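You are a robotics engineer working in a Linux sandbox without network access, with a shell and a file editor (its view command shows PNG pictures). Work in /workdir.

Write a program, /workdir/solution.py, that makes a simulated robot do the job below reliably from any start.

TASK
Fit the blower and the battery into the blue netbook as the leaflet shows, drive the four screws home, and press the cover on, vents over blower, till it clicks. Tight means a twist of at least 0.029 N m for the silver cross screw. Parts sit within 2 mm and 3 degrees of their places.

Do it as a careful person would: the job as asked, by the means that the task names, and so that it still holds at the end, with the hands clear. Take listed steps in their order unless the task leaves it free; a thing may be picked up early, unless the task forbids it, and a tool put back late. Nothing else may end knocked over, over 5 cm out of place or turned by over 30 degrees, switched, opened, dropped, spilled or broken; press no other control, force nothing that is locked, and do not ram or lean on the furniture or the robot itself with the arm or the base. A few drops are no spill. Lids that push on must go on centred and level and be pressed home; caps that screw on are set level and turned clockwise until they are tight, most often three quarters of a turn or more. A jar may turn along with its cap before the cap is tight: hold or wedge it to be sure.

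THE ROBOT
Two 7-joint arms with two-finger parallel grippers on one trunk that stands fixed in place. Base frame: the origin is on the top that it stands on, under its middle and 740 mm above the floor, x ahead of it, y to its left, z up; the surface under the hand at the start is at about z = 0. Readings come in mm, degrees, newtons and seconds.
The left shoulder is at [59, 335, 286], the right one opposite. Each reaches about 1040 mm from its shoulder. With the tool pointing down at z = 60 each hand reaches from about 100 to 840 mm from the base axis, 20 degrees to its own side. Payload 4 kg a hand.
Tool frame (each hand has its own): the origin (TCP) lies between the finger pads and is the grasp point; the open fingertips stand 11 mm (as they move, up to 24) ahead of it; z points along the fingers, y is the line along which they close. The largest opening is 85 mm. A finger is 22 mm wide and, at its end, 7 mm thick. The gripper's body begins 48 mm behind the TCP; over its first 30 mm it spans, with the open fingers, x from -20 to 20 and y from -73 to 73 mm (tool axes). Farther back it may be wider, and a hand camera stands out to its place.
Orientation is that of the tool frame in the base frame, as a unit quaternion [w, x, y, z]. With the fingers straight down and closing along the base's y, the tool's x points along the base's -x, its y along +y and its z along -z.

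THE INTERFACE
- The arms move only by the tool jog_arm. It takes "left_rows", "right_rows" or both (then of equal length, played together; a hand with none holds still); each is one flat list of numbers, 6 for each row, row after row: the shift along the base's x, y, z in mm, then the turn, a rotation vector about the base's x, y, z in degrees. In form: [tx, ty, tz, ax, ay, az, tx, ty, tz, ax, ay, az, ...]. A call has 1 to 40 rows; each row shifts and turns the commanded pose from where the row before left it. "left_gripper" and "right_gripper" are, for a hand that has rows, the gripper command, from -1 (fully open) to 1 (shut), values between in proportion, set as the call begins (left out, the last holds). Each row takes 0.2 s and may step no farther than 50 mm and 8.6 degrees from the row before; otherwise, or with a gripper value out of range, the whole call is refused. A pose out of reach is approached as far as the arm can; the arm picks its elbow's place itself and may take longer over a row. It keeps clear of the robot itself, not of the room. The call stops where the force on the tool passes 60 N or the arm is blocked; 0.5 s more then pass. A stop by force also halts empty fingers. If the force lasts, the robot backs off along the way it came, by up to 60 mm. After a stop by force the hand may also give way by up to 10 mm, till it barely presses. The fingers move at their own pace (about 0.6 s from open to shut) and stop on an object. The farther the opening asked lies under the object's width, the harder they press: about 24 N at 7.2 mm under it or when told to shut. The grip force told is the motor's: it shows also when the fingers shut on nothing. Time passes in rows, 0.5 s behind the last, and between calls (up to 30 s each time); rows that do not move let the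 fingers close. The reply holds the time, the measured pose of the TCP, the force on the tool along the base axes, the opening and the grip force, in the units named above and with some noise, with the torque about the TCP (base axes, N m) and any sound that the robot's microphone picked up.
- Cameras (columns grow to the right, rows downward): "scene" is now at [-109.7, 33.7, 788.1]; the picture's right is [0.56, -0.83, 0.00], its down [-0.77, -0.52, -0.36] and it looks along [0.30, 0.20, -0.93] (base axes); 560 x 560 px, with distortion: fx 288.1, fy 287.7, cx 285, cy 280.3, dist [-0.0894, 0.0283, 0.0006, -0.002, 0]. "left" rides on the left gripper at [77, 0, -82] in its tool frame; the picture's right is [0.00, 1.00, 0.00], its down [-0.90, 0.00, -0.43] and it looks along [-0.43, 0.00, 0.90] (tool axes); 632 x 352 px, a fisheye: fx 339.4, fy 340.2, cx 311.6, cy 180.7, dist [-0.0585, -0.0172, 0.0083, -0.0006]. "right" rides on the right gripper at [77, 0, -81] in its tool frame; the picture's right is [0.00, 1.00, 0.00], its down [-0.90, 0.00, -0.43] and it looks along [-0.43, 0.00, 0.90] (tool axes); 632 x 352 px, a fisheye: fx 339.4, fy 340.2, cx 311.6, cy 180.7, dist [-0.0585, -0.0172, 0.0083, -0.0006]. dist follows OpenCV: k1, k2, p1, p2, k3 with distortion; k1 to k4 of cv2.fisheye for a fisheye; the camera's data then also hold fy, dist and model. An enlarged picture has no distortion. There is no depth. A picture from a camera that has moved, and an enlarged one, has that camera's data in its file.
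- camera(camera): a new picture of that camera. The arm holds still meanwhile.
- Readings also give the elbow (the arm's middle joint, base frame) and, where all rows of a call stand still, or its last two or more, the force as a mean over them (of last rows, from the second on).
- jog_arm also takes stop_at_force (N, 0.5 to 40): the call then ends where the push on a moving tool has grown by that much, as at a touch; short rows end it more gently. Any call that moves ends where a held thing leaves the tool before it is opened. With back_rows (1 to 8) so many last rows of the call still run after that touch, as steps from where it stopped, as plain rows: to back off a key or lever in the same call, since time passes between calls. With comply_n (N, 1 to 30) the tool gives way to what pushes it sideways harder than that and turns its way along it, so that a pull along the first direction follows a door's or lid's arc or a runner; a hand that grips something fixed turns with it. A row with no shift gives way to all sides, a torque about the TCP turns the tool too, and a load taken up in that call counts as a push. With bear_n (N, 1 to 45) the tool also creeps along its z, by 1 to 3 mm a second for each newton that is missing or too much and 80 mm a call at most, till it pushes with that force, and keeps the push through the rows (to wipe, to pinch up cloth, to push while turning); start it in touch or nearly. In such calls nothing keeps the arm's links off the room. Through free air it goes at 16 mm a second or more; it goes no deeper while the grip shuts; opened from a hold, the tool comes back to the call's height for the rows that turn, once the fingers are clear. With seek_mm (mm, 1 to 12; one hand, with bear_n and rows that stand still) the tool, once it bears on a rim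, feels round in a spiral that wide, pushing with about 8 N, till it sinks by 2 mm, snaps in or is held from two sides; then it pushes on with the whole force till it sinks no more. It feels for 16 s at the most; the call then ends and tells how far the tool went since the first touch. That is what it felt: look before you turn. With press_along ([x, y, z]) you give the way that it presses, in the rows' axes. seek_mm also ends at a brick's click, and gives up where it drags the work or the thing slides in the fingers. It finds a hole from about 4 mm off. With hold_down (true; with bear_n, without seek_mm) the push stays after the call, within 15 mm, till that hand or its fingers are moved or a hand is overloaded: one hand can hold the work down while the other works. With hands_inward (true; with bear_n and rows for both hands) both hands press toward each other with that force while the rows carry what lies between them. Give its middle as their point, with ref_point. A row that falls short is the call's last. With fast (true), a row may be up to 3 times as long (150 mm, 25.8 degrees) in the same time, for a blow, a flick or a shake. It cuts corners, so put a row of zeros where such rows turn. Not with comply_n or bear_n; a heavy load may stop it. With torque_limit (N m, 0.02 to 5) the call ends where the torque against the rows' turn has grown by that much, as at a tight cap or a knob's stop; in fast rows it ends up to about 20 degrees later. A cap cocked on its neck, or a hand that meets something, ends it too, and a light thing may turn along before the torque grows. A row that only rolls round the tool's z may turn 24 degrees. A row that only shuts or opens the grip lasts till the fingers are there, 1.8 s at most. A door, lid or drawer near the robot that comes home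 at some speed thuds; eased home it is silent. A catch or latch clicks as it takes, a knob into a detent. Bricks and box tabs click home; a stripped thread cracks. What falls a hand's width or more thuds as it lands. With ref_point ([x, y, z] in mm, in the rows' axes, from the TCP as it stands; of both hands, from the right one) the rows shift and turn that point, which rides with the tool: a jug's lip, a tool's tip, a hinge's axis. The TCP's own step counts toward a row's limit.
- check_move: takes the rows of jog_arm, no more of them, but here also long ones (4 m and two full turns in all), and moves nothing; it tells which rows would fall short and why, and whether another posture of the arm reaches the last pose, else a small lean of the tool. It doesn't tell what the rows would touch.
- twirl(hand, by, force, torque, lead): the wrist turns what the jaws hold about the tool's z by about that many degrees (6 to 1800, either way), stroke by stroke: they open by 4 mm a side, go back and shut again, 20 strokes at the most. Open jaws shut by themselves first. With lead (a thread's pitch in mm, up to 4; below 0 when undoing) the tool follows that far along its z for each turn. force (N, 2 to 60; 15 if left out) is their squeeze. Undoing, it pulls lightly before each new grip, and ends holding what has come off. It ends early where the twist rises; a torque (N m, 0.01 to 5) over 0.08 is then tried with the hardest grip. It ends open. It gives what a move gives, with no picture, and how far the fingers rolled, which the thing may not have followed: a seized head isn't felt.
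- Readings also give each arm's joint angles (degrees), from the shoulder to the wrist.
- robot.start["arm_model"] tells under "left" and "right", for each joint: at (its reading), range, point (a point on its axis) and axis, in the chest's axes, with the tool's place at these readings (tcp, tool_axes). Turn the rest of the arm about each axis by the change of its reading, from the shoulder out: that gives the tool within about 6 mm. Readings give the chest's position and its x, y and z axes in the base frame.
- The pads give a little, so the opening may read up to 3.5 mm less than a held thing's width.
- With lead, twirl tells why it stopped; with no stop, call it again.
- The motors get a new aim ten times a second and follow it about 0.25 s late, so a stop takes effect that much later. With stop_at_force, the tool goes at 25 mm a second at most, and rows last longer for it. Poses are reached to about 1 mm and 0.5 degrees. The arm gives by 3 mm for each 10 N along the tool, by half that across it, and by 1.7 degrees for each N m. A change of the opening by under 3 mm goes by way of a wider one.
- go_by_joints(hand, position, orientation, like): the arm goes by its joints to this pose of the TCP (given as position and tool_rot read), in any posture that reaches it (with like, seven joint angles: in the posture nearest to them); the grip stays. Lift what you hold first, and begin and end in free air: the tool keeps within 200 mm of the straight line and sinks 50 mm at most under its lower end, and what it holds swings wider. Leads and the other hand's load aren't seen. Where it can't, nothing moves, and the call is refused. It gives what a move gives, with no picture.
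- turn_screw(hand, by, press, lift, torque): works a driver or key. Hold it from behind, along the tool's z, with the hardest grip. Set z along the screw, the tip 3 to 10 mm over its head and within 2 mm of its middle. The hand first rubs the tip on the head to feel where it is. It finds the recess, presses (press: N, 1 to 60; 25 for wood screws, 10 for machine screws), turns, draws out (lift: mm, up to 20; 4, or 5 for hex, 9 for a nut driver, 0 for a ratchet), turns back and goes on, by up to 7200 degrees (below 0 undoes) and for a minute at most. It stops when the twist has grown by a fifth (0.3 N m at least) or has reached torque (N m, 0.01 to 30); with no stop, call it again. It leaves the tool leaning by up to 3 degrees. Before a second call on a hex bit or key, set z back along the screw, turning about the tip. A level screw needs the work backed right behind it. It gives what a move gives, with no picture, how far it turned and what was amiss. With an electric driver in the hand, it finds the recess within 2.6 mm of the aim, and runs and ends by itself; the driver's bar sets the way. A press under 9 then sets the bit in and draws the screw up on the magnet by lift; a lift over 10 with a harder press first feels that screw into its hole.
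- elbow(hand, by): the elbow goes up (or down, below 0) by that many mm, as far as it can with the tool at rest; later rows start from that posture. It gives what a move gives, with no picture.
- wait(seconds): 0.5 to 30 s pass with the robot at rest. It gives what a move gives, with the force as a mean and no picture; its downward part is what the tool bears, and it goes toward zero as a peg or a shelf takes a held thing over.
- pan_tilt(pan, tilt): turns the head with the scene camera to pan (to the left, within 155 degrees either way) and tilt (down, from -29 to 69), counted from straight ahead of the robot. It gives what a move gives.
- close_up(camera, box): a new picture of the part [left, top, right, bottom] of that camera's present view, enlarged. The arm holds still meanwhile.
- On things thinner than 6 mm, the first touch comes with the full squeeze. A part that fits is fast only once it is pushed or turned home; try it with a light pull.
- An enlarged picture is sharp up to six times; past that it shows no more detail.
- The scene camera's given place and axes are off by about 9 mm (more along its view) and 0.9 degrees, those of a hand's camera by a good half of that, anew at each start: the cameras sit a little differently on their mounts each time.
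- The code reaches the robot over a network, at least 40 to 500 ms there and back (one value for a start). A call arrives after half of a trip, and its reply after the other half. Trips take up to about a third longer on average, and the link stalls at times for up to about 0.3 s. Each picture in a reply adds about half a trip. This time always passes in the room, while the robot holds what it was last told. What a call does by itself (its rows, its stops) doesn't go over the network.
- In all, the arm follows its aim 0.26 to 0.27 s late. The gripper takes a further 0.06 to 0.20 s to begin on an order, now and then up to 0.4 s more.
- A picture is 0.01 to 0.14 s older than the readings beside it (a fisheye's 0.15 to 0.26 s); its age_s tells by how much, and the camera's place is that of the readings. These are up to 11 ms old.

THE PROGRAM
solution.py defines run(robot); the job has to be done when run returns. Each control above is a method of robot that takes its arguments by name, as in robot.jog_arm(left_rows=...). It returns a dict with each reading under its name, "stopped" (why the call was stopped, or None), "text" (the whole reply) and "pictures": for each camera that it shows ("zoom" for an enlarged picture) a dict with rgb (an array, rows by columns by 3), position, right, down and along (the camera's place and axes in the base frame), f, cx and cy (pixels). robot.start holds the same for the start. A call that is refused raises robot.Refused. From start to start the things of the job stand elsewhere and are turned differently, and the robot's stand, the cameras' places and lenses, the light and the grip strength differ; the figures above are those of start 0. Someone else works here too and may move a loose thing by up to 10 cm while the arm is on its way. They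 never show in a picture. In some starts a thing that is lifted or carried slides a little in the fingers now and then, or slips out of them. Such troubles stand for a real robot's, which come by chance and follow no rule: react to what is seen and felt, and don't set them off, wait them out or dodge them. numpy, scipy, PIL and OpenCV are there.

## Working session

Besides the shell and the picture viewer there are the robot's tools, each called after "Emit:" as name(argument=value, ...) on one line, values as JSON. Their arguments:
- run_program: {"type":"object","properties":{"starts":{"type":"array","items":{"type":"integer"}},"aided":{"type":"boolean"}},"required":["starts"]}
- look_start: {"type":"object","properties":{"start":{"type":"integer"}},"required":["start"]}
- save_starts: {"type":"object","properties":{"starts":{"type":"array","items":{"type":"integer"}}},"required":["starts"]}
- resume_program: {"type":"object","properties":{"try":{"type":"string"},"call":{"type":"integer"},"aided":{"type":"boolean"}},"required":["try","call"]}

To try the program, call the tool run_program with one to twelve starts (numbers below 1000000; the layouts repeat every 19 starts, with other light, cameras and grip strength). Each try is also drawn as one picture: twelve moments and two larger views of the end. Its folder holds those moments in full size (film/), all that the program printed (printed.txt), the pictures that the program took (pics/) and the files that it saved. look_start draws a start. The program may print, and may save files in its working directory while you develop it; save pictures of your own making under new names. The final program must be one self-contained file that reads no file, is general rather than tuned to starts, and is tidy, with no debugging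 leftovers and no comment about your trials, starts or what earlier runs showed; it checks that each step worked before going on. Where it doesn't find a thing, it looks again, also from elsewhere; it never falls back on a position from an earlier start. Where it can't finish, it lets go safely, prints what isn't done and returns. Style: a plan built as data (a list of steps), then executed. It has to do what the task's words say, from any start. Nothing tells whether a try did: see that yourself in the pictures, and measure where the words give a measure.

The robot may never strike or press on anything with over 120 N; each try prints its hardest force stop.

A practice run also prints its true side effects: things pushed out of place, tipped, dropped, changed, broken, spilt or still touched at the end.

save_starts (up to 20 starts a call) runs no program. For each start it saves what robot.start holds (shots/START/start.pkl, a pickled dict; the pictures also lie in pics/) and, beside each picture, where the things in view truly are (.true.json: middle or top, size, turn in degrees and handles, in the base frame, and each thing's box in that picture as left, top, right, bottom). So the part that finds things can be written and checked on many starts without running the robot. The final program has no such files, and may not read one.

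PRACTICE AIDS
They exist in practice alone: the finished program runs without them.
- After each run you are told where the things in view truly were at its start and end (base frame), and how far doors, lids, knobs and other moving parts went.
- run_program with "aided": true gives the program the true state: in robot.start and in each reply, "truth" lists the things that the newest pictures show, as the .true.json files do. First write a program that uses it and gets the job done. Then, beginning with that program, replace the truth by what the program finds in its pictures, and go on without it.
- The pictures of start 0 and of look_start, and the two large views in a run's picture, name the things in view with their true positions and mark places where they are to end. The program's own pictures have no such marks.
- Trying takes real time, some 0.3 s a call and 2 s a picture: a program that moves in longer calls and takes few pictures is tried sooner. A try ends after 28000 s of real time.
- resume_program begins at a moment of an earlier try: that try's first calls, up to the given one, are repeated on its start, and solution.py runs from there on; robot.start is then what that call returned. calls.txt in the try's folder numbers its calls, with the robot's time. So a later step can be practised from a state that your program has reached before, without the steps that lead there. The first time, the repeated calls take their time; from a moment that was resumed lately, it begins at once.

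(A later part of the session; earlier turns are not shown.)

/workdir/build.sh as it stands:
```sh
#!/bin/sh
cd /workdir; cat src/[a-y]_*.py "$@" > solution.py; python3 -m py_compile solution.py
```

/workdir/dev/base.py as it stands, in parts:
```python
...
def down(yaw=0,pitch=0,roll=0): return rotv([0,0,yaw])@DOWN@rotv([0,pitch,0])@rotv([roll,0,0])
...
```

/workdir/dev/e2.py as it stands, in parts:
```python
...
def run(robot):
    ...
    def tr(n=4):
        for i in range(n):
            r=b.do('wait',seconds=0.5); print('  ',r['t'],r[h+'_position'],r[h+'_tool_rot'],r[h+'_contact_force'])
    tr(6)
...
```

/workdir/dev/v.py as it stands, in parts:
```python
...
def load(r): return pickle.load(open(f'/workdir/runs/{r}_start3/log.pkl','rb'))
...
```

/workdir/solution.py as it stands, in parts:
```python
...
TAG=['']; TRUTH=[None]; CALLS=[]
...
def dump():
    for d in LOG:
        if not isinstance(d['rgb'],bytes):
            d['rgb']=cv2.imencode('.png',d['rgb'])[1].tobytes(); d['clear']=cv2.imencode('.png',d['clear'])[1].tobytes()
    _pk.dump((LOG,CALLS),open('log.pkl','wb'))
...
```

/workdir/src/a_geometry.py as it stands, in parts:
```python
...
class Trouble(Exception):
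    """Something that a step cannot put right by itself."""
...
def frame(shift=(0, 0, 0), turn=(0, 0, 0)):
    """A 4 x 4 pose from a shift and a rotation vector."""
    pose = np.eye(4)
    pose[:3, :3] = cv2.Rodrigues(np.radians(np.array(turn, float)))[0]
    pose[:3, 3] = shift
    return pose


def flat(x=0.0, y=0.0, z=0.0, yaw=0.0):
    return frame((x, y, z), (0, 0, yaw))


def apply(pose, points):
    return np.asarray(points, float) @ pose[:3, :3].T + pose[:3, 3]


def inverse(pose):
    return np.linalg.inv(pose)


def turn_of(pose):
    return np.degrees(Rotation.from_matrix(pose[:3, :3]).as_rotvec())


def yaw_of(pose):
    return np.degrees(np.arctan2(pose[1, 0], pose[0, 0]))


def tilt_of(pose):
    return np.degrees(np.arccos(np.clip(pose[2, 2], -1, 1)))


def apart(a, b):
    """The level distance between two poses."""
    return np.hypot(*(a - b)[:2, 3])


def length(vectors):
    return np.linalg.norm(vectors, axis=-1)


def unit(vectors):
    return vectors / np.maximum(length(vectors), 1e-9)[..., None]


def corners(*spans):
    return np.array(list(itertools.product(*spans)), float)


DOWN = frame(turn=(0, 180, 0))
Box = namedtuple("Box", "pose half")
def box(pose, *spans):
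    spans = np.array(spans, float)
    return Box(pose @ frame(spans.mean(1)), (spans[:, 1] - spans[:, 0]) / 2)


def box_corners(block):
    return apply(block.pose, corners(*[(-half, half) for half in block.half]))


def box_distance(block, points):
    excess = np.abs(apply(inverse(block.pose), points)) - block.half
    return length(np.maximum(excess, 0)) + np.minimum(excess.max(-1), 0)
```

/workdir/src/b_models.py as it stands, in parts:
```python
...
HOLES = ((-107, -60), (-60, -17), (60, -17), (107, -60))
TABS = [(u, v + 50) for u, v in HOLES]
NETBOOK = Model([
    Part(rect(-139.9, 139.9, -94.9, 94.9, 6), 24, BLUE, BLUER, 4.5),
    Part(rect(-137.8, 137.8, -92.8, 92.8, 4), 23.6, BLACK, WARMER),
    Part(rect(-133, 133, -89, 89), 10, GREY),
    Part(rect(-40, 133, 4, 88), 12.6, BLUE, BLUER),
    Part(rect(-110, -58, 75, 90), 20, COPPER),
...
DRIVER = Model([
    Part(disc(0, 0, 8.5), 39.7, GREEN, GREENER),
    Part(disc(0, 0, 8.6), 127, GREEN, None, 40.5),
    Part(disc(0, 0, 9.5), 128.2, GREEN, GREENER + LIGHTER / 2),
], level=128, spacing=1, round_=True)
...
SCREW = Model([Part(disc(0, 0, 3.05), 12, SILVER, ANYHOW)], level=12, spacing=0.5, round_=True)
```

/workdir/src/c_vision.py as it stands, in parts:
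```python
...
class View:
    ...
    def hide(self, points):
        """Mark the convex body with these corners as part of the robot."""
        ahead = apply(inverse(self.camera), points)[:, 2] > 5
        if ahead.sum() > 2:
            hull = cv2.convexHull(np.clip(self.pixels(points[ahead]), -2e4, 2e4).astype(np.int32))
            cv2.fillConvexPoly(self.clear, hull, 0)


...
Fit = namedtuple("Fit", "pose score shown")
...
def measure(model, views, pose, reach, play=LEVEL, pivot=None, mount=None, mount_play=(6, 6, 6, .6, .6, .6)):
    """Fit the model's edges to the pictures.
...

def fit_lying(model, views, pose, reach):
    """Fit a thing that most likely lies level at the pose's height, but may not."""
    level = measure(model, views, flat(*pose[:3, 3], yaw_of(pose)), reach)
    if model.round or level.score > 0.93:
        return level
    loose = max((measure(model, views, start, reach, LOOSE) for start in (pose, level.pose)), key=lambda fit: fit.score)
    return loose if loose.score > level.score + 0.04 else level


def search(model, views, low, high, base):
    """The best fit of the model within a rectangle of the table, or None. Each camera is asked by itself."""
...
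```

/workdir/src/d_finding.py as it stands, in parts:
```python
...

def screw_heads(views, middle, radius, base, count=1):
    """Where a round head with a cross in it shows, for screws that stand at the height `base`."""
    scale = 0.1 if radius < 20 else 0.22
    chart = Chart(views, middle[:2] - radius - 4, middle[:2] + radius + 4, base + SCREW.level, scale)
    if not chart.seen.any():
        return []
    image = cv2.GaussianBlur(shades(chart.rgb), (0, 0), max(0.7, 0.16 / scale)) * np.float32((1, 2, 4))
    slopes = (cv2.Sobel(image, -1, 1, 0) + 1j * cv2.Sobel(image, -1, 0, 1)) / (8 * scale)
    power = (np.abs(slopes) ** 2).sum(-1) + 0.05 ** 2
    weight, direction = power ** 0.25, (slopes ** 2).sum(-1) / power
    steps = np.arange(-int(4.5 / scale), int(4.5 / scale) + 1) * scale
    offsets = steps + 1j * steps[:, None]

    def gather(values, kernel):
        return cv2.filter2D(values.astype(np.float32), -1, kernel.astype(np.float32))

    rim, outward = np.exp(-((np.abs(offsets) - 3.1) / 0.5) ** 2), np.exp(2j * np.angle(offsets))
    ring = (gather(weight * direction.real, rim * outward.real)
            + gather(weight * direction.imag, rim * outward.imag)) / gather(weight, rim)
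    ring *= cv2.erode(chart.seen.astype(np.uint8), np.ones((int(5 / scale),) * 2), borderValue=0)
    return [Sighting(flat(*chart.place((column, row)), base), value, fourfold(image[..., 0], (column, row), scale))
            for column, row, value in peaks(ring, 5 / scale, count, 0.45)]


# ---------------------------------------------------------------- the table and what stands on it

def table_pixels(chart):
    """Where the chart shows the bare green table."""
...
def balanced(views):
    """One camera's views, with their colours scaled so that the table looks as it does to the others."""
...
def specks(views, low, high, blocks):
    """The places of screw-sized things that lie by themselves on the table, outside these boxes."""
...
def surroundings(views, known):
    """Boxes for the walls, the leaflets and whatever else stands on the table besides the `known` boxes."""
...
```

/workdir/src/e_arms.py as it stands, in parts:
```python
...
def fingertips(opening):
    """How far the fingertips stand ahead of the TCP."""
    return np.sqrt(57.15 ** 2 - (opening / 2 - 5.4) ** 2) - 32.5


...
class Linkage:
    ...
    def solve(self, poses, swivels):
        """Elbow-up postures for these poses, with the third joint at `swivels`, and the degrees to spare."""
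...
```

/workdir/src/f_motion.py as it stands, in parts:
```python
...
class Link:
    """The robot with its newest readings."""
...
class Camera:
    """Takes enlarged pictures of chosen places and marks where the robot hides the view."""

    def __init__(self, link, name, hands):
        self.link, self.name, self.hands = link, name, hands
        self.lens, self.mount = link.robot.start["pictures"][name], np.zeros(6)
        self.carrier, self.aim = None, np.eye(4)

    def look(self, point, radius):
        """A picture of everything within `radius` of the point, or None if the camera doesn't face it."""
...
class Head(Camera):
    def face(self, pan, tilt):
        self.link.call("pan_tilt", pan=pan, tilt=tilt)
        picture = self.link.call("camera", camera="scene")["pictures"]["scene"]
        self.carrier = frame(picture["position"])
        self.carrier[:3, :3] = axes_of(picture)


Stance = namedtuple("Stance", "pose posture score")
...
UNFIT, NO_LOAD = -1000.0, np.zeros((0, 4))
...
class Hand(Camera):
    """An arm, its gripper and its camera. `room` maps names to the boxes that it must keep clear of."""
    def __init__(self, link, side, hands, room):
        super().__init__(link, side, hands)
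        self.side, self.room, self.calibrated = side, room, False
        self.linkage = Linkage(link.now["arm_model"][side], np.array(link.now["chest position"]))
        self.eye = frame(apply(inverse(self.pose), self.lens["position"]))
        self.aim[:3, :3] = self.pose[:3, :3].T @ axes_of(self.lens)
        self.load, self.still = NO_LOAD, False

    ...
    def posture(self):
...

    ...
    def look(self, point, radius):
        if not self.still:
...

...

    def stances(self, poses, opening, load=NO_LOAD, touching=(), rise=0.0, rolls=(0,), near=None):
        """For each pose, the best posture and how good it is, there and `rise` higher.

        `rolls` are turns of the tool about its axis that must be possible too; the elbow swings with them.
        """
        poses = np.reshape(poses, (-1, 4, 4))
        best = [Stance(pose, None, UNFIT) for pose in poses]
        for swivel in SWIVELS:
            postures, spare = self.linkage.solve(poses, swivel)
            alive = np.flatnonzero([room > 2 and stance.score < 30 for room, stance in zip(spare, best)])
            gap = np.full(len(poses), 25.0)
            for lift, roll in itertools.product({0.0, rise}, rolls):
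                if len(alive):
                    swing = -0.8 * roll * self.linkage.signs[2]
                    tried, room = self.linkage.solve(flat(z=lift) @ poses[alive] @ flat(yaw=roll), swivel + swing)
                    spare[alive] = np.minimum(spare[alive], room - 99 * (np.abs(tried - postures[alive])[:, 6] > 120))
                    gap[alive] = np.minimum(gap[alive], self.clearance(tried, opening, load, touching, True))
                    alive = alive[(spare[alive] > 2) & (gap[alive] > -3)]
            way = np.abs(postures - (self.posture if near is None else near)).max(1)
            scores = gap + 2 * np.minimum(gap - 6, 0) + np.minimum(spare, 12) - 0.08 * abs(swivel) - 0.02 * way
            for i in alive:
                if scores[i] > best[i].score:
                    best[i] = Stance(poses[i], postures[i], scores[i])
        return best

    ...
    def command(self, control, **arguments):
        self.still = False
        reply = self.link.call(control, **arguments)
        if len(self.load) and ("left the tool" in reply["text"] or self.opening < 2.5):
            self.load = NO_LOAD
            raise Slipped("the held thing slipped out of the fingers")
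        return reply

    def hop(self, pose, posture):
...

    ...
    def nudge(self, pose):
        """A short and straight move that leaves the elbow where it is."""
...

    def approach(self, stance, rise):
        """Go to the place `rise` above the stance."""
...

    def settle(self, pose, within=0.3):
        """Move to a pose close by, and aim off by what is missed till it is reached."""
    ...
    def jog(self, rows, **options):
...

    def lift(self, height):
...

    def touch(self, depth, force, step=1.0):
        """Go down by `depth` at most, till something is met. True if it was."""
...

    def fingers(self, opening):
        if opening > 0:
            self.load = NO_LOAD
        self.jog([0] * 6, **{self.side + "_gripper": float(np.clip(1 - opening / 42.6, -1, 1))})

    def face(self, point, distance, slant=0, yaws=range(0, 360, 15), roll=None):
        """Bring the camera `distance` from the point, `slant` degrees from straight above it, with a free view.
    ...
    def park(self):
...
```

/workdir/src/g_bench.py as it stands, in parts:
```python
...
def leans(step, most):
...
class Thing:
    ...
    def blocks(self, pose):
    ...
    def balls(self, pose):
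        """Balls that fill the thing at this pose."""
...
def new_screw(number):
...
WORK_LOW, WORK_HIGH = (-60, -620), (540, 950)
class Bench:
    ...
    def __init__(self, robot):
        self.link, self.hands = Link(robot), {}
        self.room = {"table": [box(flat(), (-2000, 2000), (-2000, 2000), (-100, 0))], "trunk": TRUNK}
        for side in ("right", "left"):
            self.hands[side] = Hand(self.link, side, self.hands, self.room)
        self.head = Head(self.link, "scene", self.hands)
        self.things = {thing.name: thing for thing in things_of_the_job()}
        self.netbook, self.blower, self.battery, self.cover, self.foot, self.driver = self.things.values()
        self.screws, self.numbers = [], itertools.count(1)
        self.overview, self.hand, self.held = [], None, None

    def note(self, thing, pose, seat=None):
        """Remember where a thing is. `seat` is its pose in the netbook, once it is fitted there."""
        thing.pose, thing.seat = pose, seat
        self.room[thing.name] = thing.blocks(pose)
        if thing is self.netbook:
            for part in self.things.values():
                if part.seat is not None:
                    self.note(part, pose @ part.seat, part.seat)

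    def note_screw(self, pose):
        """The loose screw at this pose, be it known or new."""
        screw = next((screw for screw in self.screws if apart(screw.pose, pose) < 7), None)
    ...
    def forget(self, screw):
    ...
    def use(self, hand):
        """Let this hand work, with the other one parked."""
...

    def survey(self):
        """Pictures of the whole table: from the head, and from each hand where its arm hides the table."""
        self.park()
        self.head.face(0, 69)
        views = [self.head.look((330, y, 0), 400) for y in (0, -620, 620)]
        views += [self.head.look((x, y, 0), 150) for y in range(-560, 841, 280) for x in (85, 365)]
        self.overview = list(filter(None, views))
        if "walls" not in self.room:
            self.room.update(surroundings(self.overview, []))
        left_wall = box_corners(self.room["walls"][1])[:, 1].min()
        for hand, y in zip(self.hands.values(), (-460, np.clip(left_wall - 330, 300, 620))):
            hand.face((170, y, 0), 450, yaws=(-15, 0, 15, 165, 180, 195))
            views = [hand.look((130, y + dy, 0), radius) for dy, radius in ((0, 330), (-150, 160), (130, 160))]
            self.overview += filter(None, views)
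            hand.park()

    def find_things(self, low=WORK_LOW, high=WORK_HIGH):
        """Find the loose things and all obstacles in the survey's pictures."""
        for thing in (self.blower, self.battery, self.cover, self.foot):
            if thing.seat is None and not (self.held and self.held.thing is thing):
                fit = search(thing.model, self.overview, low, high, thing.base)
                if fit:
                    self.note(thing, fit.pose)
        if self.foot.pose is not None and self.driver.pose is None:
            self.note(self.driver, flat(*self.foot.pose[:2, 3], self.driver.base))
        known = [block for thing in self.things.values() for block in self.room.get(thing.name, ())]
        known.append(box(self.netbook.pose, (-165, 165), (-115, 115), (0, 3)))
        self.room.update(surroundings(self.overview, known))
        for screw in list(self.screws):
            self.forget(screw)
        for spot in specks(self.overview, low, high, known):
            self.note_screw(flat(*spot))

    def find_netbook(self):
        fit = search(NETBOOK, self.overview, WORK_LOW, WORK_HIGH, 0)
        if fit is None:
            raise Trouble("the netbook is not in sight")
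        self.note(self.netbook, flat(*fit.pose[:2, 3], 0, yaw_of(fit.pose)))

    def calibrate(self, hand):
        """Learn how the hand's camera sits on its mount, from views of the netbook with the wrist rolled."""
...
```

View /tmp/a.png

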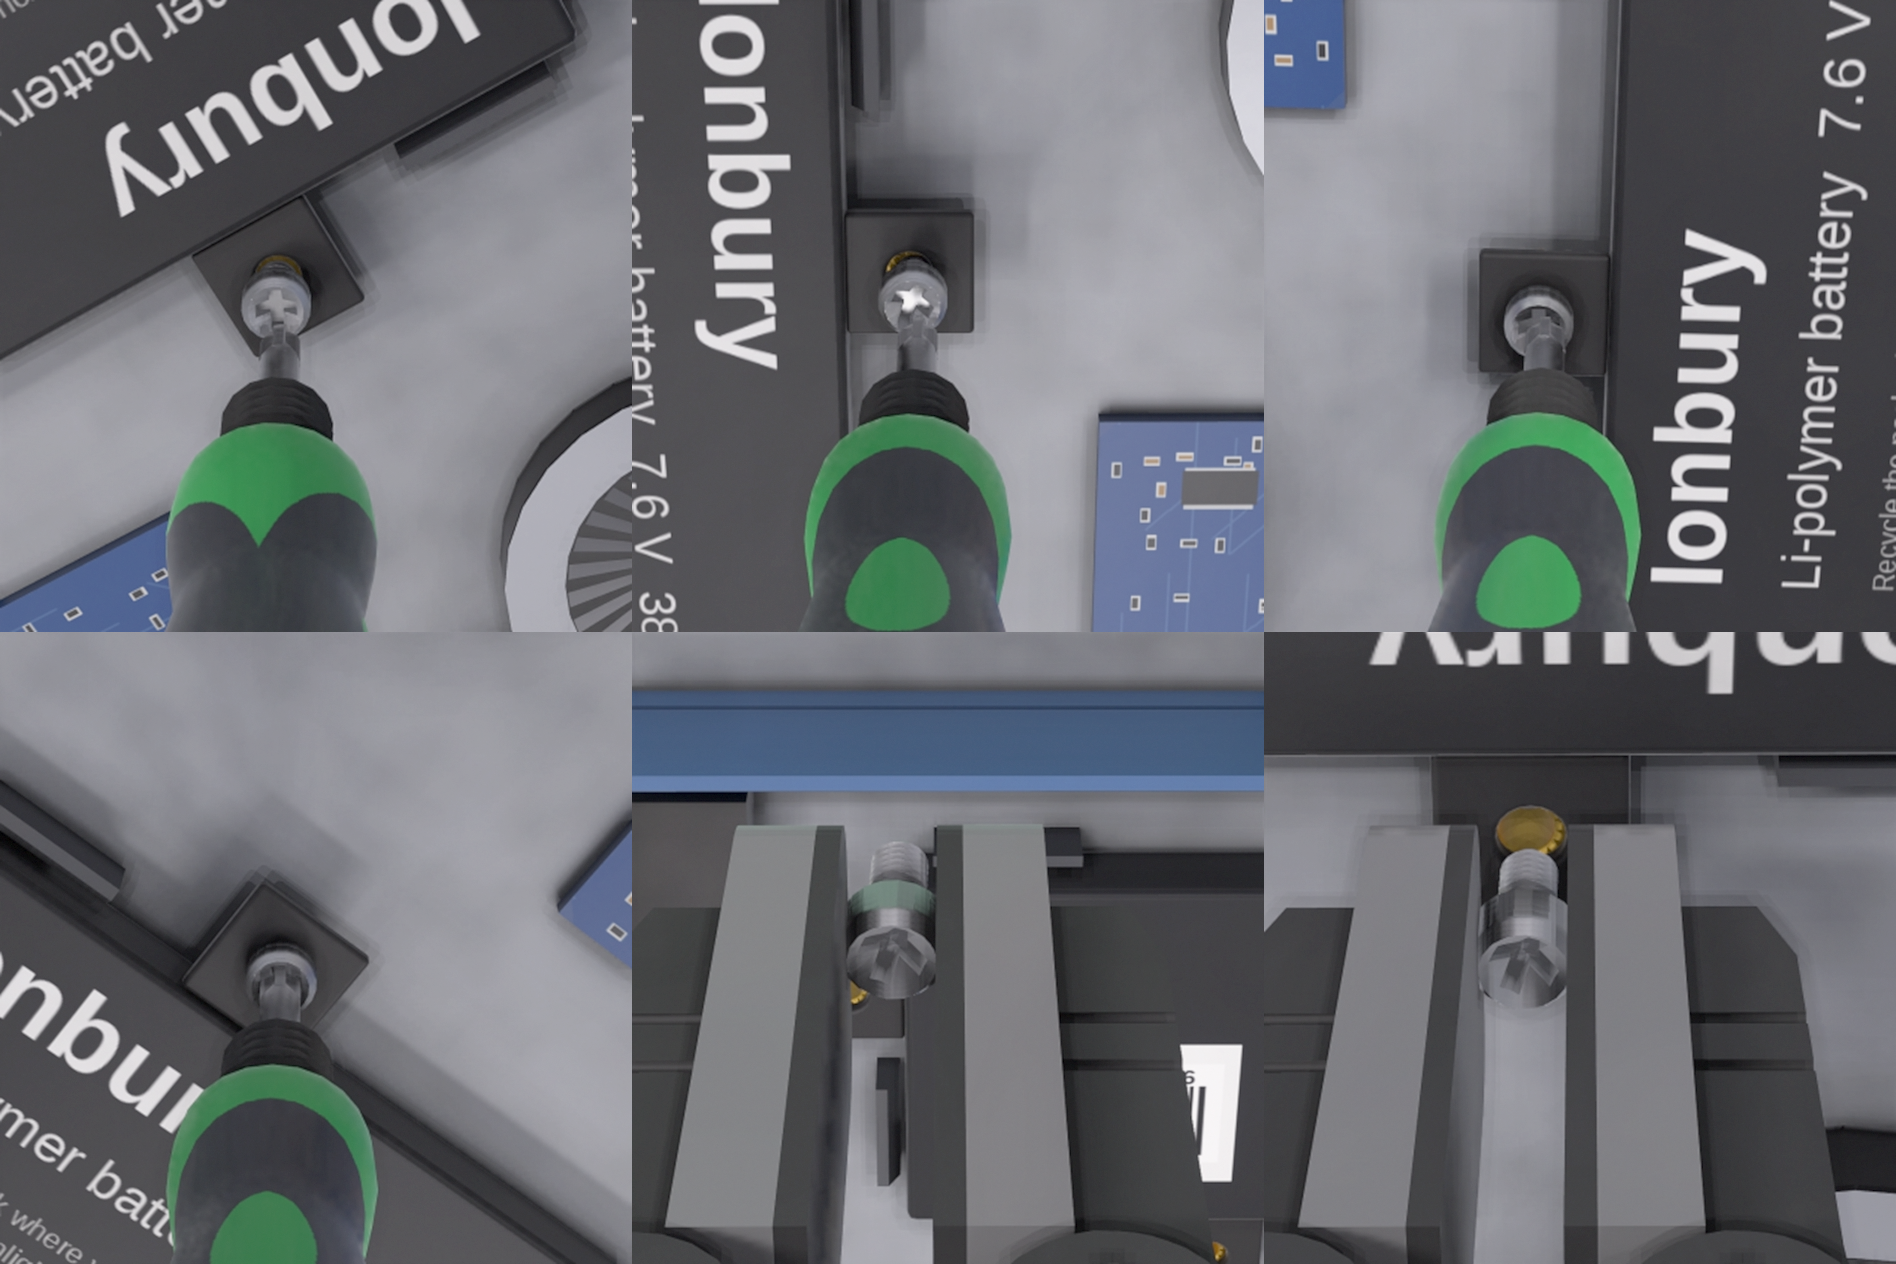

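```bash
cd /workdir; python3 - <<'EOF'
p='src/g_bench.py'; s=open(p).read()
old=s[s.index('    def survey(self):'):]
new='''    def survey(self):
        """Pictures of the whole table: from the head, and from each hand where its arm hides the table."""
        self.park()
        self.head.face(0, 69)
        views = [self.head.look((330, y, 0), 400) for y in (0, -620, 620)]
        self.overview = balanced(views + [self.head.look((x, y, 0), 150) for y in range(-560, 841, 280) for x in (85, 365)])
        if "walls" not in self.room:
            self.room.update(surroundings(self.overview, []))
        left_wall = box_corners(self.room["walls"][1])[:, 1].min()
        for side, y in (("left", np.clip(left_wall - 330, 300, 620)), ("right", -460)):
            hand = self.hands[side]
            hand.face((170, y, 0), 450, yaws=(-15, 0, 15, 165, 180, 195))
            self.overview += balanced(hand.look((130, y + dy, 0), radius) for dy, radius in ((0, 330), (-150, 160), (130, 160)))
            hand.park()

    def find_things(self):
        """Find the loose things and all obstacles in the survey's pictures."""
        for thing in (self.blower, self.battery, self.cover, self.foot):
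            if thing.seat is None:
                fit = search(thing.model, self.overview, WORK_LOW, WORK_HIGH, thing.base)
                if fit:
                    self.note(thing, flat(*fit.pose[:2, 3], thing.base, yaw_of(fit.pose)))
        known = [block for thing in self.things.values() for block in self.room.get(thing.name, ())]
        known.append(box(self.netbook.pose, (-165, 165), (-115, 115), (0, 3)))
        self.room.update(surroundings(self.overview, known))
        for screw in list(self.screws):
            self.forget(screw)
        for spot in specks(self.overview, WORK_LOW, WORK_HIGH, known + self.room["clutter"]):
            self.note_screw(flat(*spot))

    def calibrate(self, hand):
        """Learn how the hand's camera sits on its mount, from views of the netbook with the wrist rolled."""
        for _ in range(3):
            views, way = [], -1 if hand.posture[6] < 0 else 1
            for distance, slant, roll in ((200, 20, 120), (290, 0, 40), (190, 25, -40), (230, -15, -120)):
                hand.face(self.netbook.middle, distance, slant, roll=way * roll)
                if not views:
                    self.spot(self.netbook, [hand.look(self.netbook.middle, 290)], 130)
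                views.append(hand.look(self.netbook.middle, 190))
            fit = measure(NETBOOK, views, self.netbook.pose, 9, (10, 10, 1, 0, 0, 5), mount=hand.mount)
            if fit.score > 0.7:
                hand.calibrated = True
                return self.note(self.netbook, fit.pose)
            hand.mount[:] = 0
        raise Trouble(f"the {hand.side} camera's pictures of the netbook don't agree")

    def calibrate_head(self):
        """Correct the head camera so that it sees the netbook where a hand has measured it."""
        views = [view for view in self.overview if view.mount is self.head.mount]
        seen = search(NETBOOK, views, self.netbook.middle[:2] - 40, self.netbook.middle[:2] + 40, 0)
        if seen:
            self.head.mount[:3] += (self.netbook.pose - seen.pose)[:3, 3] @ self.head.carrier[:3, :3]
            measure(NETBOOK, views, self.netbook.pose, 6, np.zeros(6), mount=self.head.mount)

    def look_round(self):
        for hand in self.hands.values():
            with contextlib.suppress(Trouble):
                hand.lift(70)
        self.survey()
        fit = search(NETBOOK, self.overview, WORK_LOW, WORK_HIGH, 0)
        if fit is None:
            raise Trouble("the netbook is not in sight")
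        self.note(self.netbook, fit.pose)
        self.use(self.hands["right"])
        self.calibrate_head()
        self.find_things()

    # -- seeing one thing

    def spot(self, thing, views, margin):
        """Note the thing's pose if the views show it within `margin` of where it was."""
        middle = thing.pose[:2, 3]
        fit = search(thing.model, views, middle - margin, middle + margin, thing.pose[2, 3])
        if fit:
            self.note(thing, fit.pose, thing.seat)
        return bool(fit)

    def view_of(self, thing, margin):
        """A picture from above of the thing and of `margin` round it."""
        radius = thing.model.radius + margin
        self.hand.face(thing.middle, np.clip(2 * radius - 50, 170, 430))
        return self.hand.look(thing.middle, radius)

    def locate(self, thing):
        """Measure the thing from close by, looking farther afield if need be. Gives the picture."""
        for last_try in (False, False, False, True):
            if thing.pose is not None:
                before, view = thing.pose, self.view_of(thing, 25)
                if self.spot(thing, [view], 25):
                    if apart(before, thing.pose) < 20:
                        return view
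                    continue
                if self.spot(thing, [self.view_of(thing, 130)], 130):
                    continue
            if not last_try:
                self.survey()
                self.find_things()
        raise Trouble(f"the {thing.name} is not in sight")

    def locate_screw(self, screw):
        """Measure a screw that stands where one was noted. If there is none, note others that show nearby."""
        for _ in range(2):
            view = self.view_of(screw, 18)
            seen = [head.pose for head in screw_heads([view], screw.middle, 16, screw.pose[2, 3], 3) if is_screw(head)]
            if seen:
                return self.note(screw, min(seen, key=lambda pose: apart(pose, screw.pose))) or view
        view, middle = self.view_of(screw, 130), screw.middle[:2]
        self.forget(screw)
        known = [block for name in (*self.things, "clutter") for block in self.room.get(name, ())]
        for spot in specks([view], middle - 130, middle + 130, known):
            if length(spot - middle) > 12:
                self.note_screw(flat(*spot))
        return None
'''
s=s.replace(old,new)
s=s.replace('''        thing.pose, thing.seat = pose, seat
        self.room[thing.name] = thing.blocks(pose)
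''','''        if thing is self.netbook:
            pose = flat(*pose[:2, 3], 0, yaw_of(pose))
        thing.pose, thing.seat = pose, seat
        self.room[thing.name] = thing.blocks(pose)
        if thing is self.foot and self.driver_stowed:
            self.note(self.driver, flat(*pose[:2, 3], self.driver.base, self.driver_yaw))
''')
s=s.replace('''        self.overview, self.hand, self.held = [], None, None
''','''        self.overview, self.hand = [], None
        self.driver_stowed, self.driver_yaw = True, 0.0
''')
open(p,'w').write(s)
p='src/d_finding.py'; s=open(p).read()
s=s.replace('''

# ---------------------------------------------------------------- the table and''','''

def is_screw(head):
    return head.ring > 0.7 and head.cross > 0.22


# ---------------------------------------------------------------- the table and''')
open(p,'w').write(s)
p='src/f_motion.py'; s=open(p).read()
s=s.replace('''                    swing = -0.8 * roll * self.linkage.signs[2]
                    tried, room = self.linkage.solve(flat(z=lift) @ poses[alive] @ flat(yaw=roll), swivel + swing)
''','''                    tried, room = self.linkage.solve(flat(z=lift) @ poses[alive] @ flat(yaw=roll), swivel + self.swing(roll))
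''')
s=s.replace('''    def stances(self''','''    def swing(self, roll):
        """How far the third joint goes along when rows roll the tool."""
        return -0.8 * roll * self.linkage.signs[2]

    def stances(self''')
open(p,'w').write(s)
EOF
cat > src/h_handling.py <<'EOF'

# ---------------------------------------------------------------- picking up and putting down

Grasp = namedtuple("Grasp", "hand hold posture score")
Held = namedtuple("Held", "thing grip")
FINGER_ROOM = 14
SPIRAL = [(0, 0)] + [(radius * np.cos(angle), radius * np.sin(angle)) for radius, count in ((1, 6), (2, 10))
                     for angle in np.arange(count) * 2 * np.pi / count]


class Handler(Bench):
    """Moves things about. `held` is the thing in the working hand with its pose in the tool's axes."""

    held = None

    def near(self, pose):
        """What the fingers' ends may come close to when they hold a thing at this pose."""
        return ["table"] + [name for name, blocks in self.room.items()
                            if any(box_distance(block, pose[:3, 3]) < 4 for block in blocks)]

    def placing(self, hand, thing, hold, goal, near=None):
        """The stance in which the hand has the thing at the goal. A round thing may be turned."""
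        yaws = np.arange(-180, 180, 15) if thing.model.round else np.zeros(1)
        return hand.stance([goal @ flat(yaw=yaw) @ hold for yaw in yaws], thing.width + 8, 0.03 * np.abs(yaws),
                           touching=self.near(goal) + [thing.name], rise=thing.rise, near=near)

    def best_grasp(self, thing, pose, goal, hands=None):
        """The best way to take the thing at `pose` so that the same hand can put it at `goal`, or None."""
        best = Grasp(None, None, None, UNFIT / 2)
        for hand in sorted(hands or self.hands.values(), key=lambda hand: hand is not self.hand):
            for cost, holds in thing.holds:
                cost += 6 * (hand is not self.hand) + 4 * (not hand.calibrated)
                if best.score > 28 - cost:
                    break
                start = hand.stance(pose @ np.array(holds), thing.width + FINGER_ROOM,
                                    touching=self.near(pose) + [thing.name], rise=thing.rise)
                if start.score - cost > best.score:
                    hold = inverse(pose) @ start.pose
                    score = min(start.score, self.placing(hand, thing, hold, goal, start.posture).score) - cost
                    best = max(best, Grasp(hand, hold, start.posture, score), key=lambda grasp: grasp.score)
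        return best if best.hand else None

    def confirm(self, thing, earlier):
        """With the fingers just over the thing: is it still there? If so, measure it in both pictures."""
        if thing.model is SCREW:
            heads = screw_heads([self.hand.look(thing.middle, 12)], thing.middle, 4, thing.pose[2, 3])
            return bool(heads) and heads[0].ring > 0.6
        target = self.foot if thing is self.driver else thing
        view = self.hand.look(target.middle, target.model.radius + 10)
        fit = fit_lying(target.model, [earlier, view], target.pose, 2)
        if measure(target.model, [view], fit.pose, 1, np.zeros(6)).score < 0.4:
            return False
        self.note(target, fit.pose)
        return True

    def take(self, thing, grasp, view):
        """Grip the thing and lift it. False if it wasn't where the picture showed it."""
        hand = self.hand
        hand.fingers(thing.width + FINGER_ROOM)
        hand.approach(Stance(thing.pose @ grasp.hold, grasp.posture, 0), thing.rise)
        if not self.confirm(thing, view):
            return False
        target = thing.pose @ grasp.hold
        hand.nudge(flat(z=thing.rise) @ target)
        met = hand.touch(thing.rise - 2, 4, step=3)
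        short = (hand.pose - target)[2, 3]
        if not met or short < 4:
            hand.settle(flat(z=met * max(short + 0.7, 0)) @ target)
            hand.fingers(0)
            if thing is self.driver and hand.opening > thing.width + 0.4:
                self.regrip_flats()
            if abs(hand.opening - thing.width) < 3:
                self.lift_off(thing)
                return True
            hand.fingers(thing.width + FINGER_ROOM)
        hand.nudge(flat(z=thing.rise) @ target)
        return False

    def regrip_flats(self):
        """The fingers are on the edges of the driver's eight-sided handle: turn them to its flats."""
        hand = self.hand
        hand.fingers(self.driver.width + FINGER_ROOM)
        hand.settle(hand.pose @ flat(yaw=-22.5 * np.sign(hand.posture[6])))
        hand.fingers(0)

    def lift_off(self, thing):
        grip = inverse(self.hand.pose) @ thing.pose
        grip[1, 3] *= not thing.model.round
        del self.room[thing.name]
        if thing.pose[2, 3] > 10 and "netbook" not in self.near(thing.pose):
            footprint = flat(*thing.pose[:2, 3], 0, yaw_of(thing.pose))
            self.room["clutter"].append(box(footprint, *thing.bodies[0][:2], (0, thing.pose[2, 3])))
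        self.hold(thing, grip)
        self.hand.lift(thing.rise)

    def hold(self, thing, grip):
        self.held, self.hand.load = Held(thing, grip), thing.balls(grip)

    @property
    def held_pose(self):
        return self.hand.pose @ self.held.grip

    def carry(self, goal):
        """Bring the held thing over the goal."""
        thing, grip = self.held
        stance = self.placing(self.hand, thing, inverse(grip), goal)
        if stance.posture is None:
            raise Trouble(f"the {thing.name} can't be brought to its place as it is held")
        self.hand.approach(stance, thing.rise)

    def check_grip(self):
        """Measure how a flat thing sits in the fingers. Gives the picture with the thing marked as hidden."""
        hand, (thing, grip) = self.hand, self.held
        view = hand.look(apply(hand.pose, (0, 0, 30)), 150)
        pivot = hand.pose @ flat(z=fingertips(hand.opening) - 4)
        play = (3, 0.3, 1.5, 3 if thing is self.cover else 0.7, 3, 0.7)
        fit = max((measure(thing.model, [view], self.held_pose, reach, play, pivot) for reach in (2.5, 7)),
                  key=lambda fit: fit.score)
        if fit.score > 0.5:
            self.hold(thing, inverse(hand.pose) @ fit.pose)
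        for block in thing.blocks(self.held_pose):
            view.hide(box_corners(block))
        return view

    def hold_at(self, pose):
        """Move the held thing to a pose close by. A round thing stays turned as it is."""
        if self.held.thing.model.round:
            pose = pose @ flat(yaw=yaw_of(inverse(pose) @ self.held_pose))
        self.hand.settle(pose @ inverse(self.held.grip))

    def feel(self, goal, above, force, below=3):
        """Lower the held thing from `above` over the goal till it meets something. Gives the height that is left."""
        self.hold_at(flat(z=above) @ goal)
        self.hand.touch(above + below, force, step=0.6)
        return (self.held_pose - goal)[2, 3]

    def ease_in(self, goal, above, force, slack, step):
        """Lower the held thing into its seat, trying round about if it rides up. True once it is down."""
        for dx, dy in np.multiply(SPIRAL, step):
            left = self.feel(flat(dx, dy) @ goal, above, force)
            if left < slack:
                return True
            self.hand.lift(2)
            above = left + 2
        return False

    def release(self):
        thing, pose = self.held.thing, self.held_pose
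        self.hand.fingers(self.hand.opening + 9)
        self.held = None
        self.note(thing, pose)
        self.hand.lift(thing.rise)

    def free_place(self, thing, suits):
        """A bare place on the table, near the thing, that `suits`."""
        spots = corners(range(40, 480, 20), range(-400, 800, 20), (10,))
        gaps = [box_distance(block, spots) for name, blocks in self.room.items()
                if name not in ("table", thing.name) for block in blocks]
        gaps += [length(spots[:, :2] - hand.linkage.shoulder[:2]) - 180 for hand in self.hands.values()]
        lack = np.maximum(thing.model.radius + 30 - np.min(gaps, 0), 0)
        places = []
        for spot in spots[np.argsort(20 * lack + length(spots - thing.middle))]:
            if all(length(spot[:2] - place[:2, 3]) > 70 for place in places) and len(places) < 12:
                places.append(flat(*spot[:2], 0, 0 if thing.model.round else yaw_of(thing.pose)))
        for place in filter(suits, places):
            return place
        raise Trouble(f"there is no free place for the {thing.name}")

    def set_down(self, place):
        self.carry(place)
        self.feel(place, 8, 1.5, below=6)
        self.release()

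    def move_aside(self, thing, goal):
        """Put the thing on a free place from which it can be brought to `goal`."""
        place = self.free_place(thing, lambda place: apart(place, thing.pose) > 40
                                and self.best_grasp(thing, thing.pose, place) and self.best_grasp(thing, place, goal))
        if self.pick(thing, place, direct=True):
            self.set_down(place)

    def screw_in_the_way(self, thing, view, goal):
        """A screw that stands on the thing, or so near that the thing can't be gripped."""
        if thing not in (self.blower, self.battery):
            return None
        base = thing.pose[2, 3] + thing.model.level
        for head in filter(is_screw, screw_heads([view], thing.middle, thing.model.radius, base, 6)):
            if min(box_distance(block, apply(head.pose, (0, 0, -3))) for block in thing.blocks(thing.pose)) < 0:
                return self.note_screw(head.pose)
        if self.screws and not self.best_grasp(thing, thing.pose, goal):
            screw = min(self.screws, key=lambda screw: apart(screw.pose, thing.pose))
            return screw if apart(screw.pose, thing.pose) < 70 else None
        return None

    def pick(self, thing, goal, hands=None, direct=False):
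        """Take the thing with a hand that can bring it to the goal. False if a screw turns out to be none."""
        for _ in range(6):
            grasp = thing.pose is not None and self.best_grasp(thing, thing.pose, goal, hands)
            self.use(grasp.hand if grasp else self.hand)
            view = (self.locate_screw(thing) if thing.model is SCREW
                    else self.locate(self.foot if thing is self.driver else thing))
            if view is None:
                return False
            screw = self.screw_in_the_way(thing, view, goal)
            grasp = self.best_grasp(thing, thing.pose, goal, hands)
            if screw:
                self.move_aside(screw, self.netbook.pose @ flat(*HOLES[2], SCREW_SET))
            elif grasp is None and (direct or thing is self.driver):
                raise Trouble(f"the {thing.name} is out of reach")
            elif grasp is None:
                self.move_aside(thing, goal)
            elif grasp.hand is self.hand and self.take(thing, grasp, view):
                return True
        raise Trouble(f"the {thing.name} could not be gripped")
EOF
cat > src/i_fitting.py <<'EOF'

# ---------------------------------------------------------------- the steps of the job

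SEATS = {"blower": flat(-85, 43.7, 10), "battery": flat(0, -50, 10), "cover": flat(0, 0, 19)}
SCREW_SET, SCREW_HOME, TAB_TOP, BATTERY_TOP = 15.0, 10.0, 18.2, 19.0
RECESS, STROKE = 3.0, 94


class Fitter(Handler):
    def track_netbook(self, view):
        """Refine the netbook's pose from a picture of a part of it; search for it if it has been moved."""
        for part in (self.blower, self.battery):
            if part.seat is not None:
                view.hide(box_corners(*part.blocks(part.pose)))
        fit = measure(NETBOOK, [view], self.netbook.pose, 2, (0.7, 0.7, 0, 0, 0, 0.2))
        if fit.score > 0.6:
            self.note(self.netbook, fit.pose)
        return fit

    def fit_part(self, part):
        """Put the blower or the battery into its bay."""
        seat = SEATS[part.name]
        self.pick(part, self.netbook.pose @ seat)
        self.carry(self.netbook.pose @ seat)
        self.track_netbook(self.check_grip())
        self.ease_in(self.netbook.pose @ seat, 10, 3, 1.5, 0.7)
        self.hand.jog([[0] * 6] * 5, bear_n=8)
        self.hand.nudge(self.hand.pose)
        self.release()
        self.check_seated(part)

    def check_seated(self, part):
        self.track_netbook(self.locate(part))
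        seat = inverse(self.netbook.pose) @ part.pose
        error = inverse(SEATS[part.name]) @ seat
        if length(error[:3, 3]) > 1.5 or length(turn_of(error)) > 2:
            raise Trouble(f"the {part.name} doesn't sit in its place")
        self.note(part, part.pose, seat)

    def hole(self, index, height):
        """Midway between the middle of a standoff and that of the battery's tab over it."""
        middle = (apply(self.netbook.pose, (*HOLES[index], 0)) + apply(self.battery.pose, (*TABS[index], 0))) / 2
        return flat(*middle[:2], height)

    def set_screw(self, index):
        """Stand a screw in its hole."""
        hand = self.pick_screw(self.hole(index, SCREW_SET))
        self.carry(self.hole(index, SCREW_SET))
        head = apply(self.held_pose, (0, 0, SCREW.level))
        view = hand.look(head, 14)
        seen = screw_heads([view], head, 4, self.held_pose[2, 3])
        if seen:
            self.hold(self.held.thing, inverse(hand.pose) @ flat(*(seen[0].pose - self.held_pose)[:3, 3]) @ self.held_pose)
        beside = flat(*3.7 * hand.pose[:2, 1]) @ self.hole(index, TAB_TOP)
        self.slide_along_sight(SCREW.level, self.feel(beside, 5, 2, below=5))
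        hand.lift(2)
        if not self.ease_in(self.hole(index, SCREW_SET), 5.2, 2, 1.5, 0.8):
            raise Trouble("the screw doesn't find its hole")
        screw = self.held.thing
        self.release()
        view = self.view_of(screw, 14)
        seen = screw_heads([view], screw.middle, 5, SCREW_SET)
        if not seen or apart(seen[0].pose, self.hole(index, 0)) > 1.5:
            raise Trouble("the screw doesn't stand in its hole")
        self.forget(screw)

    def slide_along_sight(self, level, drop):
        """A touch has shown the held thing to be lower by `drop`: move it along the camera's ray to `level`."""
        pose = self.held_pose
        ray = apply(pose, (0, 0, level)) - apply(self.hand.pose @ self.hand.eye, self.hand.mount[:3])
        self.hold(self.held.thing, inverse(self.hand.pose) @ flat(*(ray * -drop / ray[2])) @ pose)

    def pick_screw(self, goal):
        for _ in range(10):
            if not self.screws:
                self.survey()
                self.find_things()
            if not self.screws:
                break
            if self.pick(min(self.screws, key=lambda screw: apart(screw.pose, goal)), goal):
                return self.hand
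        raise Trouble("no loose screw is in sight")

    # -- driving

    def driving_stance(self, hand, index, grip):
        """The stance in the middle of a stroke. The driver may lean a little where the arm needs that."""
        tip = self.hole(index, SCREW_SET + SCREW.level - RECESS)
        across = np.cross((0, 0, 1), unit((tip[:3, 3] - hand.linkage.shoulder) * (1, 1, 0)))
        options = list(itertools.product(leans(2, 6), range(0, 360, 15)))
        return hand.stance([tip @ frame(turn=lean * across) @ flat(yaw=yaw) @ inverse(grip) for lean, yaw in options], 21,
                           [5 * abs(lean) for lean, _ in options], rise=20, rolls=(-STROKE / 2, 0, STROKE / 2))

    def take_driver(self, index):
        """Have the driver in a hand that can drive this screw."""
        grip, home = inverse(self.driver.holds[0][1][0]), self.driver.pose
        scores = {hand: self.driving_stance(hand, index, grip).score + 12 * (self.held is not None and hand is self.hand)
                  for hand in self.hands.values() if self.best_grasp(self.driver, home, home, [hand])}
        hand = max(scores, key=scores.get, default=None)
        if hand is None or scores[hand] < UNFIT / 2:
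            raise Trouble("no hand can reach both the screwdriver and the screw")
        if self.held and hand is not self.hand:
            self.stow_driver()
        if not self.held:
            self.pick(self.driver, home, [hand])
            self.driver_stowed = False

    def check_driver(self):
        hand = self.hand
        view = hand.look(apply(self.held_pose, (0, 0, 85)), 75)
        pivot = hand.pose @ flat(z=8)
        fit = measure(DRIVER, [view], self.held_pose, 4, (2, 0.3, 0.5, 0.7, 1.5, 0), pivot)
        if fit.score > 0.3:
            self.hold(self.driver, inverse(hand.pose) @ fit.pose)

    def drive_screw(self, index):
        self.take_driver(index)
        hand = self.hand
        stance = self.driving_stance(hand, index, self.held.grip)
        hand.approach(stance, 20)
        self.check_driver()
        axis = stance.pose @ self.held.grip
        beside = apply(self.battery.pose, (np.clip(TABS[index][0], -92, 92), min(TABS[index][1], 22.5), 0))
        beside = flat(*beside[:2], BATTERY_TOP) @ frame(turn=turn_of(axis))
        self.hold_at(flat(z=14) @ beside)
        drop = self.feel(beside, 6, 2, below=6)
        self.hold(self.driver, inverse(hand.pose) @ flat(z=-drop) @ self.held_pose)
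        hand.lift(14)
        self.check_driver()
        start = frame(self.hole(index, 0)[:3, 3], turn_of(axis)) @ flat(yaw=STROKE / 2)
        swivel, depth = stance.posture[2] + hand.swing(-STROKE / 2), SCREW_SET + SCREW.level - RECESS
        for _ in range(40):
            pose = flat(z=depth + RECESS + 2) @ start @ inverse(self.held.grip)
            hand.hop(pose, hand.linkage.solve(pose, swivel)[0][0])
            hand.settle(pose, 0.45)
            rows = [[0] * 6] * 2 + [[0, 0, 0, *(-STROKE / 11 * start[:3, 2])]] * 11
            reply = hand.jog(rows, bear_n=8, torque_limit=0.07, ref_point=(self.held_pose - hand.pose)[:3, 3])
            depth = self.held_pose[2, 3]
            tight = reply["stopped"] and depth < SCREW_HOME + SCREW.level - RECESS + 1 and self.tighten(start[:3, 2])
            hand.lift(RECESS + 2)
            if tight:
                return hand.lift(15)
        raise Trouble("the screw doesn't get tight")

    def twist(self):
        return np.mean([self.hand.command("wait", seconds=0.5)[self.hand.side + "_torque"][2] for _ in range(6)])

    def tighten(self, axis):
        for _ in range(4):
            if self.twist() > 0.075:
                return True
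            self.hand.jog([[0, 0, 0, *(-4 * axis)]] * 2, ref_point=(self.held_pose - self.hand.pose)[:3, 3])
        return False

    def stow_driver(self):
        if not self.held:
            return
        view = self.locate(self.foot)
        goal = flat(*self.foot.pose[:2, 3], self.driver.base)
        self.carry(goal)
        self.check_driver()
        if not self.ease_in(goal, 38, 3, 5, 1.2):
            raise Trouble("the screwdriver doesn't go into its foot")
        self.driver_yaw = yaw_of(self.held_pose)
        self.release()
        self.driver_stowed = True

    def fit_cover(self):
        seat = SEATS["cover"]
        self.pick(self.cover, self.netbook.pose @ seat)
        self.carry(self.netbook.pose @ seat)
        self.check_grip()
        self.link.heard = ""
        self.ease_in(self.netbook.pose @ seat, 12, 3, 3.5, 1)
        self.hand.jog([[0] * 6] * 5, bear_n=8)
        self.hand.nudge(self.hand.pose)
        self.release()
        self.locate(self.cover)
EOF
cat > src/j_plan.py <<'EOF'

# ---------------------------------------------------------------- the plan

Step = namedtuple("Step", "words action arguments")


def make_plan(fitter):
    return [Step("look at the table", fitter.look_round, ()),
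            Step("fit the blower", fitter.fit_part, (fitter.blower,)),
            Step("fit the battery", fitter.fit_part, (fitter.battery,)),
            *[Step(f"stand a screw in hole {index + 1}", fitter.set_screw, (index,)) for index in range(4)],
            *[Step(f"drive the screw in hole {index + 1} home", fitter.drive_screw, (index,)) for index in range(4)],
            Step("put the screwdriver back", fitter.stow_driver, ()),
            Step("press the cover on", fitter.fit_cover, ()),
            Step("take the hands away", fitter.park, ())]


def run(robot):
    fitter = Fitter(robot)
    for step in make_plan(fitter):
        step.action(*step.arguments)
EOF
cat > dev/hooks.py <<'EOF'

# ======== development hooks ========
import pickle as _pk, time as _time, traceback as _tb, os as _os, sys as _sys
LOG=[]; TAG=['']; TRUTH=[None]; CALLS=[]; WALL={}; FIT=[None]
_T0=_time.time()
_look=Camera.look
def _logged(self,point,radius):
    v=_look(self,point,radius)
    if v is not None:
        d=dict(rgb=cv2.imencode('.png',v.rgb.astype(np.uint8))[1].tobytes(),f=v.f,centre=v.centre,carrier=v.carrier,aim=v.aim,mount=v.mount.copy(),
               clear=cv2.imencode('.png',v.clear)[1].tobytes(),cam=self.name,t=self.link.now['t'],point=np.array(point,float),radius=radius,
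               tag=TAG[0]+':'+'<'.join(_sys._getframe(i).f_code.co_name for i in (1,2,3)),truth=TRUTH[0],call=len(CALLS))
        if self.name!='scene':
            d.update(tool=self.pose,opening=self.opening)
            if FIT[0] and FIT[0].held: d['held']=(FIT[0].held.thing.name,FIT[0].held.grip)
        LOG.append(d); v.index=len(LOG)-1
    return v
Camera.look=_logged
_call=Link.call
def _called(self,control,**a):
    t=_time.time(); r=_call(self,control,**a); w=WALL.setdefault(control,[0,0]); w[0]+=1; w[1]+=_time.time()-t
    if r.get('truth'): TRUTH[0]=r['truth']
    CALLS.append((control,a,{k:v for k,v in r.items() if k not in('pictures','truth','arm_model')},TAG[0]))
    for l in r['text'].splitlines():
        if any(k in l for k in('heard','leant','left the tool','blocked')): say('   !!',control,l[:150])
    return r
Link.call=_called
_OUT=open('trace.txt','w',buffering=1)
def say(*a): print(f'[{len(CALLS)} p{len(LOG)} t{CALLS and FIT[0].link.now["t"] or 0:.0f}]',*a,file=_OUT)
def show(T): return np.round(np.r_[T[:3,3],yaw_of(T),tilt_of(T)],1).tolist()
def brief(x):
    if isinstance(x,Fit): return f'Fit({show(x.pose)} {x.score:.2f} {x.shown:.2f})'
    if isinstance(x,Sighting): return f'Head({show(x.pose)[:3]} {x.ring:.2f} {x.cross:.2f})'
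    if isinstance(x,Grasp): return f'Grasp({x.hand.side} {show(x.hold@inverse(DOWN))} {x.posture.round().tolist()} {x.score:.0f})'
    if isinstance(x,Stance): return f'Stance({show(x.pose@inverse(DOWN))} {None if x.posture is None else x.posture.round().tolist()} {x.score:.0f})'
    if isinstance(x,(Thing,)): return x.name
    if isinstance(x,Hand): return x.side
    if isinstance(x,View): return f'p{x.index}'
    if isinstance(x,Model): return [k for k,v in globals().items() if v is x][0]
    if isinstance(x,np.ndarray): return str(show(x)) if x.shape==(4,4) else str(np.round(x,1).tolist())
    if isinstance(x,(list,tuple)): return '['+' '.join(brief(y) for y in x[:6])+']'
    if isinstance(x,(float,np.floating)): return f'{x:.2f}'
    return str(x)
_depth=[0]
def watch(owner,name,args=9,inner=False):
    f=owner[name] if isinstance(owner,dict) else getattr(owner,name)
    def g(*a,**k):
        quiet=_depth[0]>0; _depth[0]+=not inner
        try: r=f(*a,**k)
        finally: _depth[0]-=not inner
        b=a if isinstance(owner,dict) else a[1:]
        if not quiet: say(' ',name,*[brief(x) for x in b[:args]],'->',brief(r))
        return r
    if isinstance(owner,dict): owner[name]=g
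    else: setattr(owner,name,g)
for _n,_k in (('search',2),('fit_lying',2),('measure',2),('screw_heads',2),('specks',0)): watch(globals(),_n,_k)
for _n,_k in (('best_grasp',1),('driving_stance',2),('free_place',1),('twist',0)): watch(Fitter,_n,_k)
for _n,_k in (('feel',2),('take',1),('hold',2),('use',1)): watch(Fitter,_n,_k,True)
_jog=Hand.jog
def _jogged(self,rows,**o):
    r=_jog(self,rows,**o)
    if 'bear_n' in o or self.side+'_gripper' in o:
        h=FIT[0].held
        say('  jog',{k:v for k,v in o.items() if k!='ref_point'},show(FIT[0].held_pose if h else self.pose),'open',self.opening,r[self.side+'_contact_force'],r[self.side+'_torque'],r['stopped'] or '')
    return r
Hand.jog=_jogged
def snapshot(f):
    return dict(call=len(CALLS),start={k:v for k,v in _START[0].items() if k!='truth'},room={k:[tuple(b) for b in v] for k,v in f.room.items()},
        mounts={k:c.mount.copy() for k,c in {**f.hands,'scene':f.head}.items()},cal={k:h.calibrated for k,h in f.hands.items()},
        things={k:(t.pose,t.seat) for k,t in f.things.items()},screws=[(s.name,s.pose) for s in f.screws],hand=f.hand and f.hand.side,
        held=f.held and (f.held.thing.name,f.held.grip),plain={k:v for k,v in f.__dict__.items() if isinstance(v,(bool,int,float,set))})
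_START=[None]
def restore(robot,S):
    now=robot.start; robot.start=S['start']; f=Fitter(robot); f.link.now=now
    f.room.clear(); f.room.update({k:[Box(*b) for b in v] for k,v in S['room'].items()})
    for k,c in {**f.hands,'scene':f.head}.items(): c.mount[:]=S['mounts'][k]
    for k,h in f.hands.items(): h.calibrated=S['cal'][k]
    for k,t in f.things.items(): t.pose,t.seat=S['things'][k]
    for n,p in S['screws']: s=new_screw(0); s.name=n; s.pose=p; f.screws.append(s)
    f.numbers=itertools.count(50); f.hand=f.hands.get(S['hand']); f.__dict__.update(S['plain'])
    if S['held']: f.hold(f.things[S['held'][0]],S['held'][1])
    return f
STATES={}
_make_plan=make_plan; _run=run; _Fitter=Fitter
RESUME=None; ONLY=None
def make_plan(f):
    FIT[0]=f
    def wrap(i,step):
        def action(*a):
            TAG[0]=str(i); STATES.setdefault(i,snapshot(f)); say('STEP',i,step.words)
            try: return step.action(*a)
            except Exception as e:
                say('TROUBLE',repr(e),'at',' < '.join(x.name for x in _tb.extract_tb(e.__traceback__)[::-1] if x.name not in('g','action'))); raise
        return step._replace(action=action)
    return [wrap(i,s) for i,s in enumerate(_make_plan(f)) if ONLY is None or i in ONLY]
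def run(robot):
    global Fitter
    TRUTH[0]=robot.start.get('truth'); _START[0]=robot.start
    if RESUME:
        S=_pk.load(open(f'/workdir/runs/{RESUME[0]}/states.pkl','rb'))[RESUME[1]]; _START[0]=S['start']; f=restore(robot,S); Fitter=lambda robot: f
    try: _run(robot)
    finally:
        say('END wall',round(_time.time()-_T0),'cpu',round(_time.process_time()),{k:(n,round(t)) for k,(n,t) in WALL.items()})
        _pk.dump((LOG,CALLS),open('log.pkl','wb')); _pk.dump(STATES,open('states.pkl','wb'))
EOF
./build.sh dev/hooks.py
```

```text
(no output)
```

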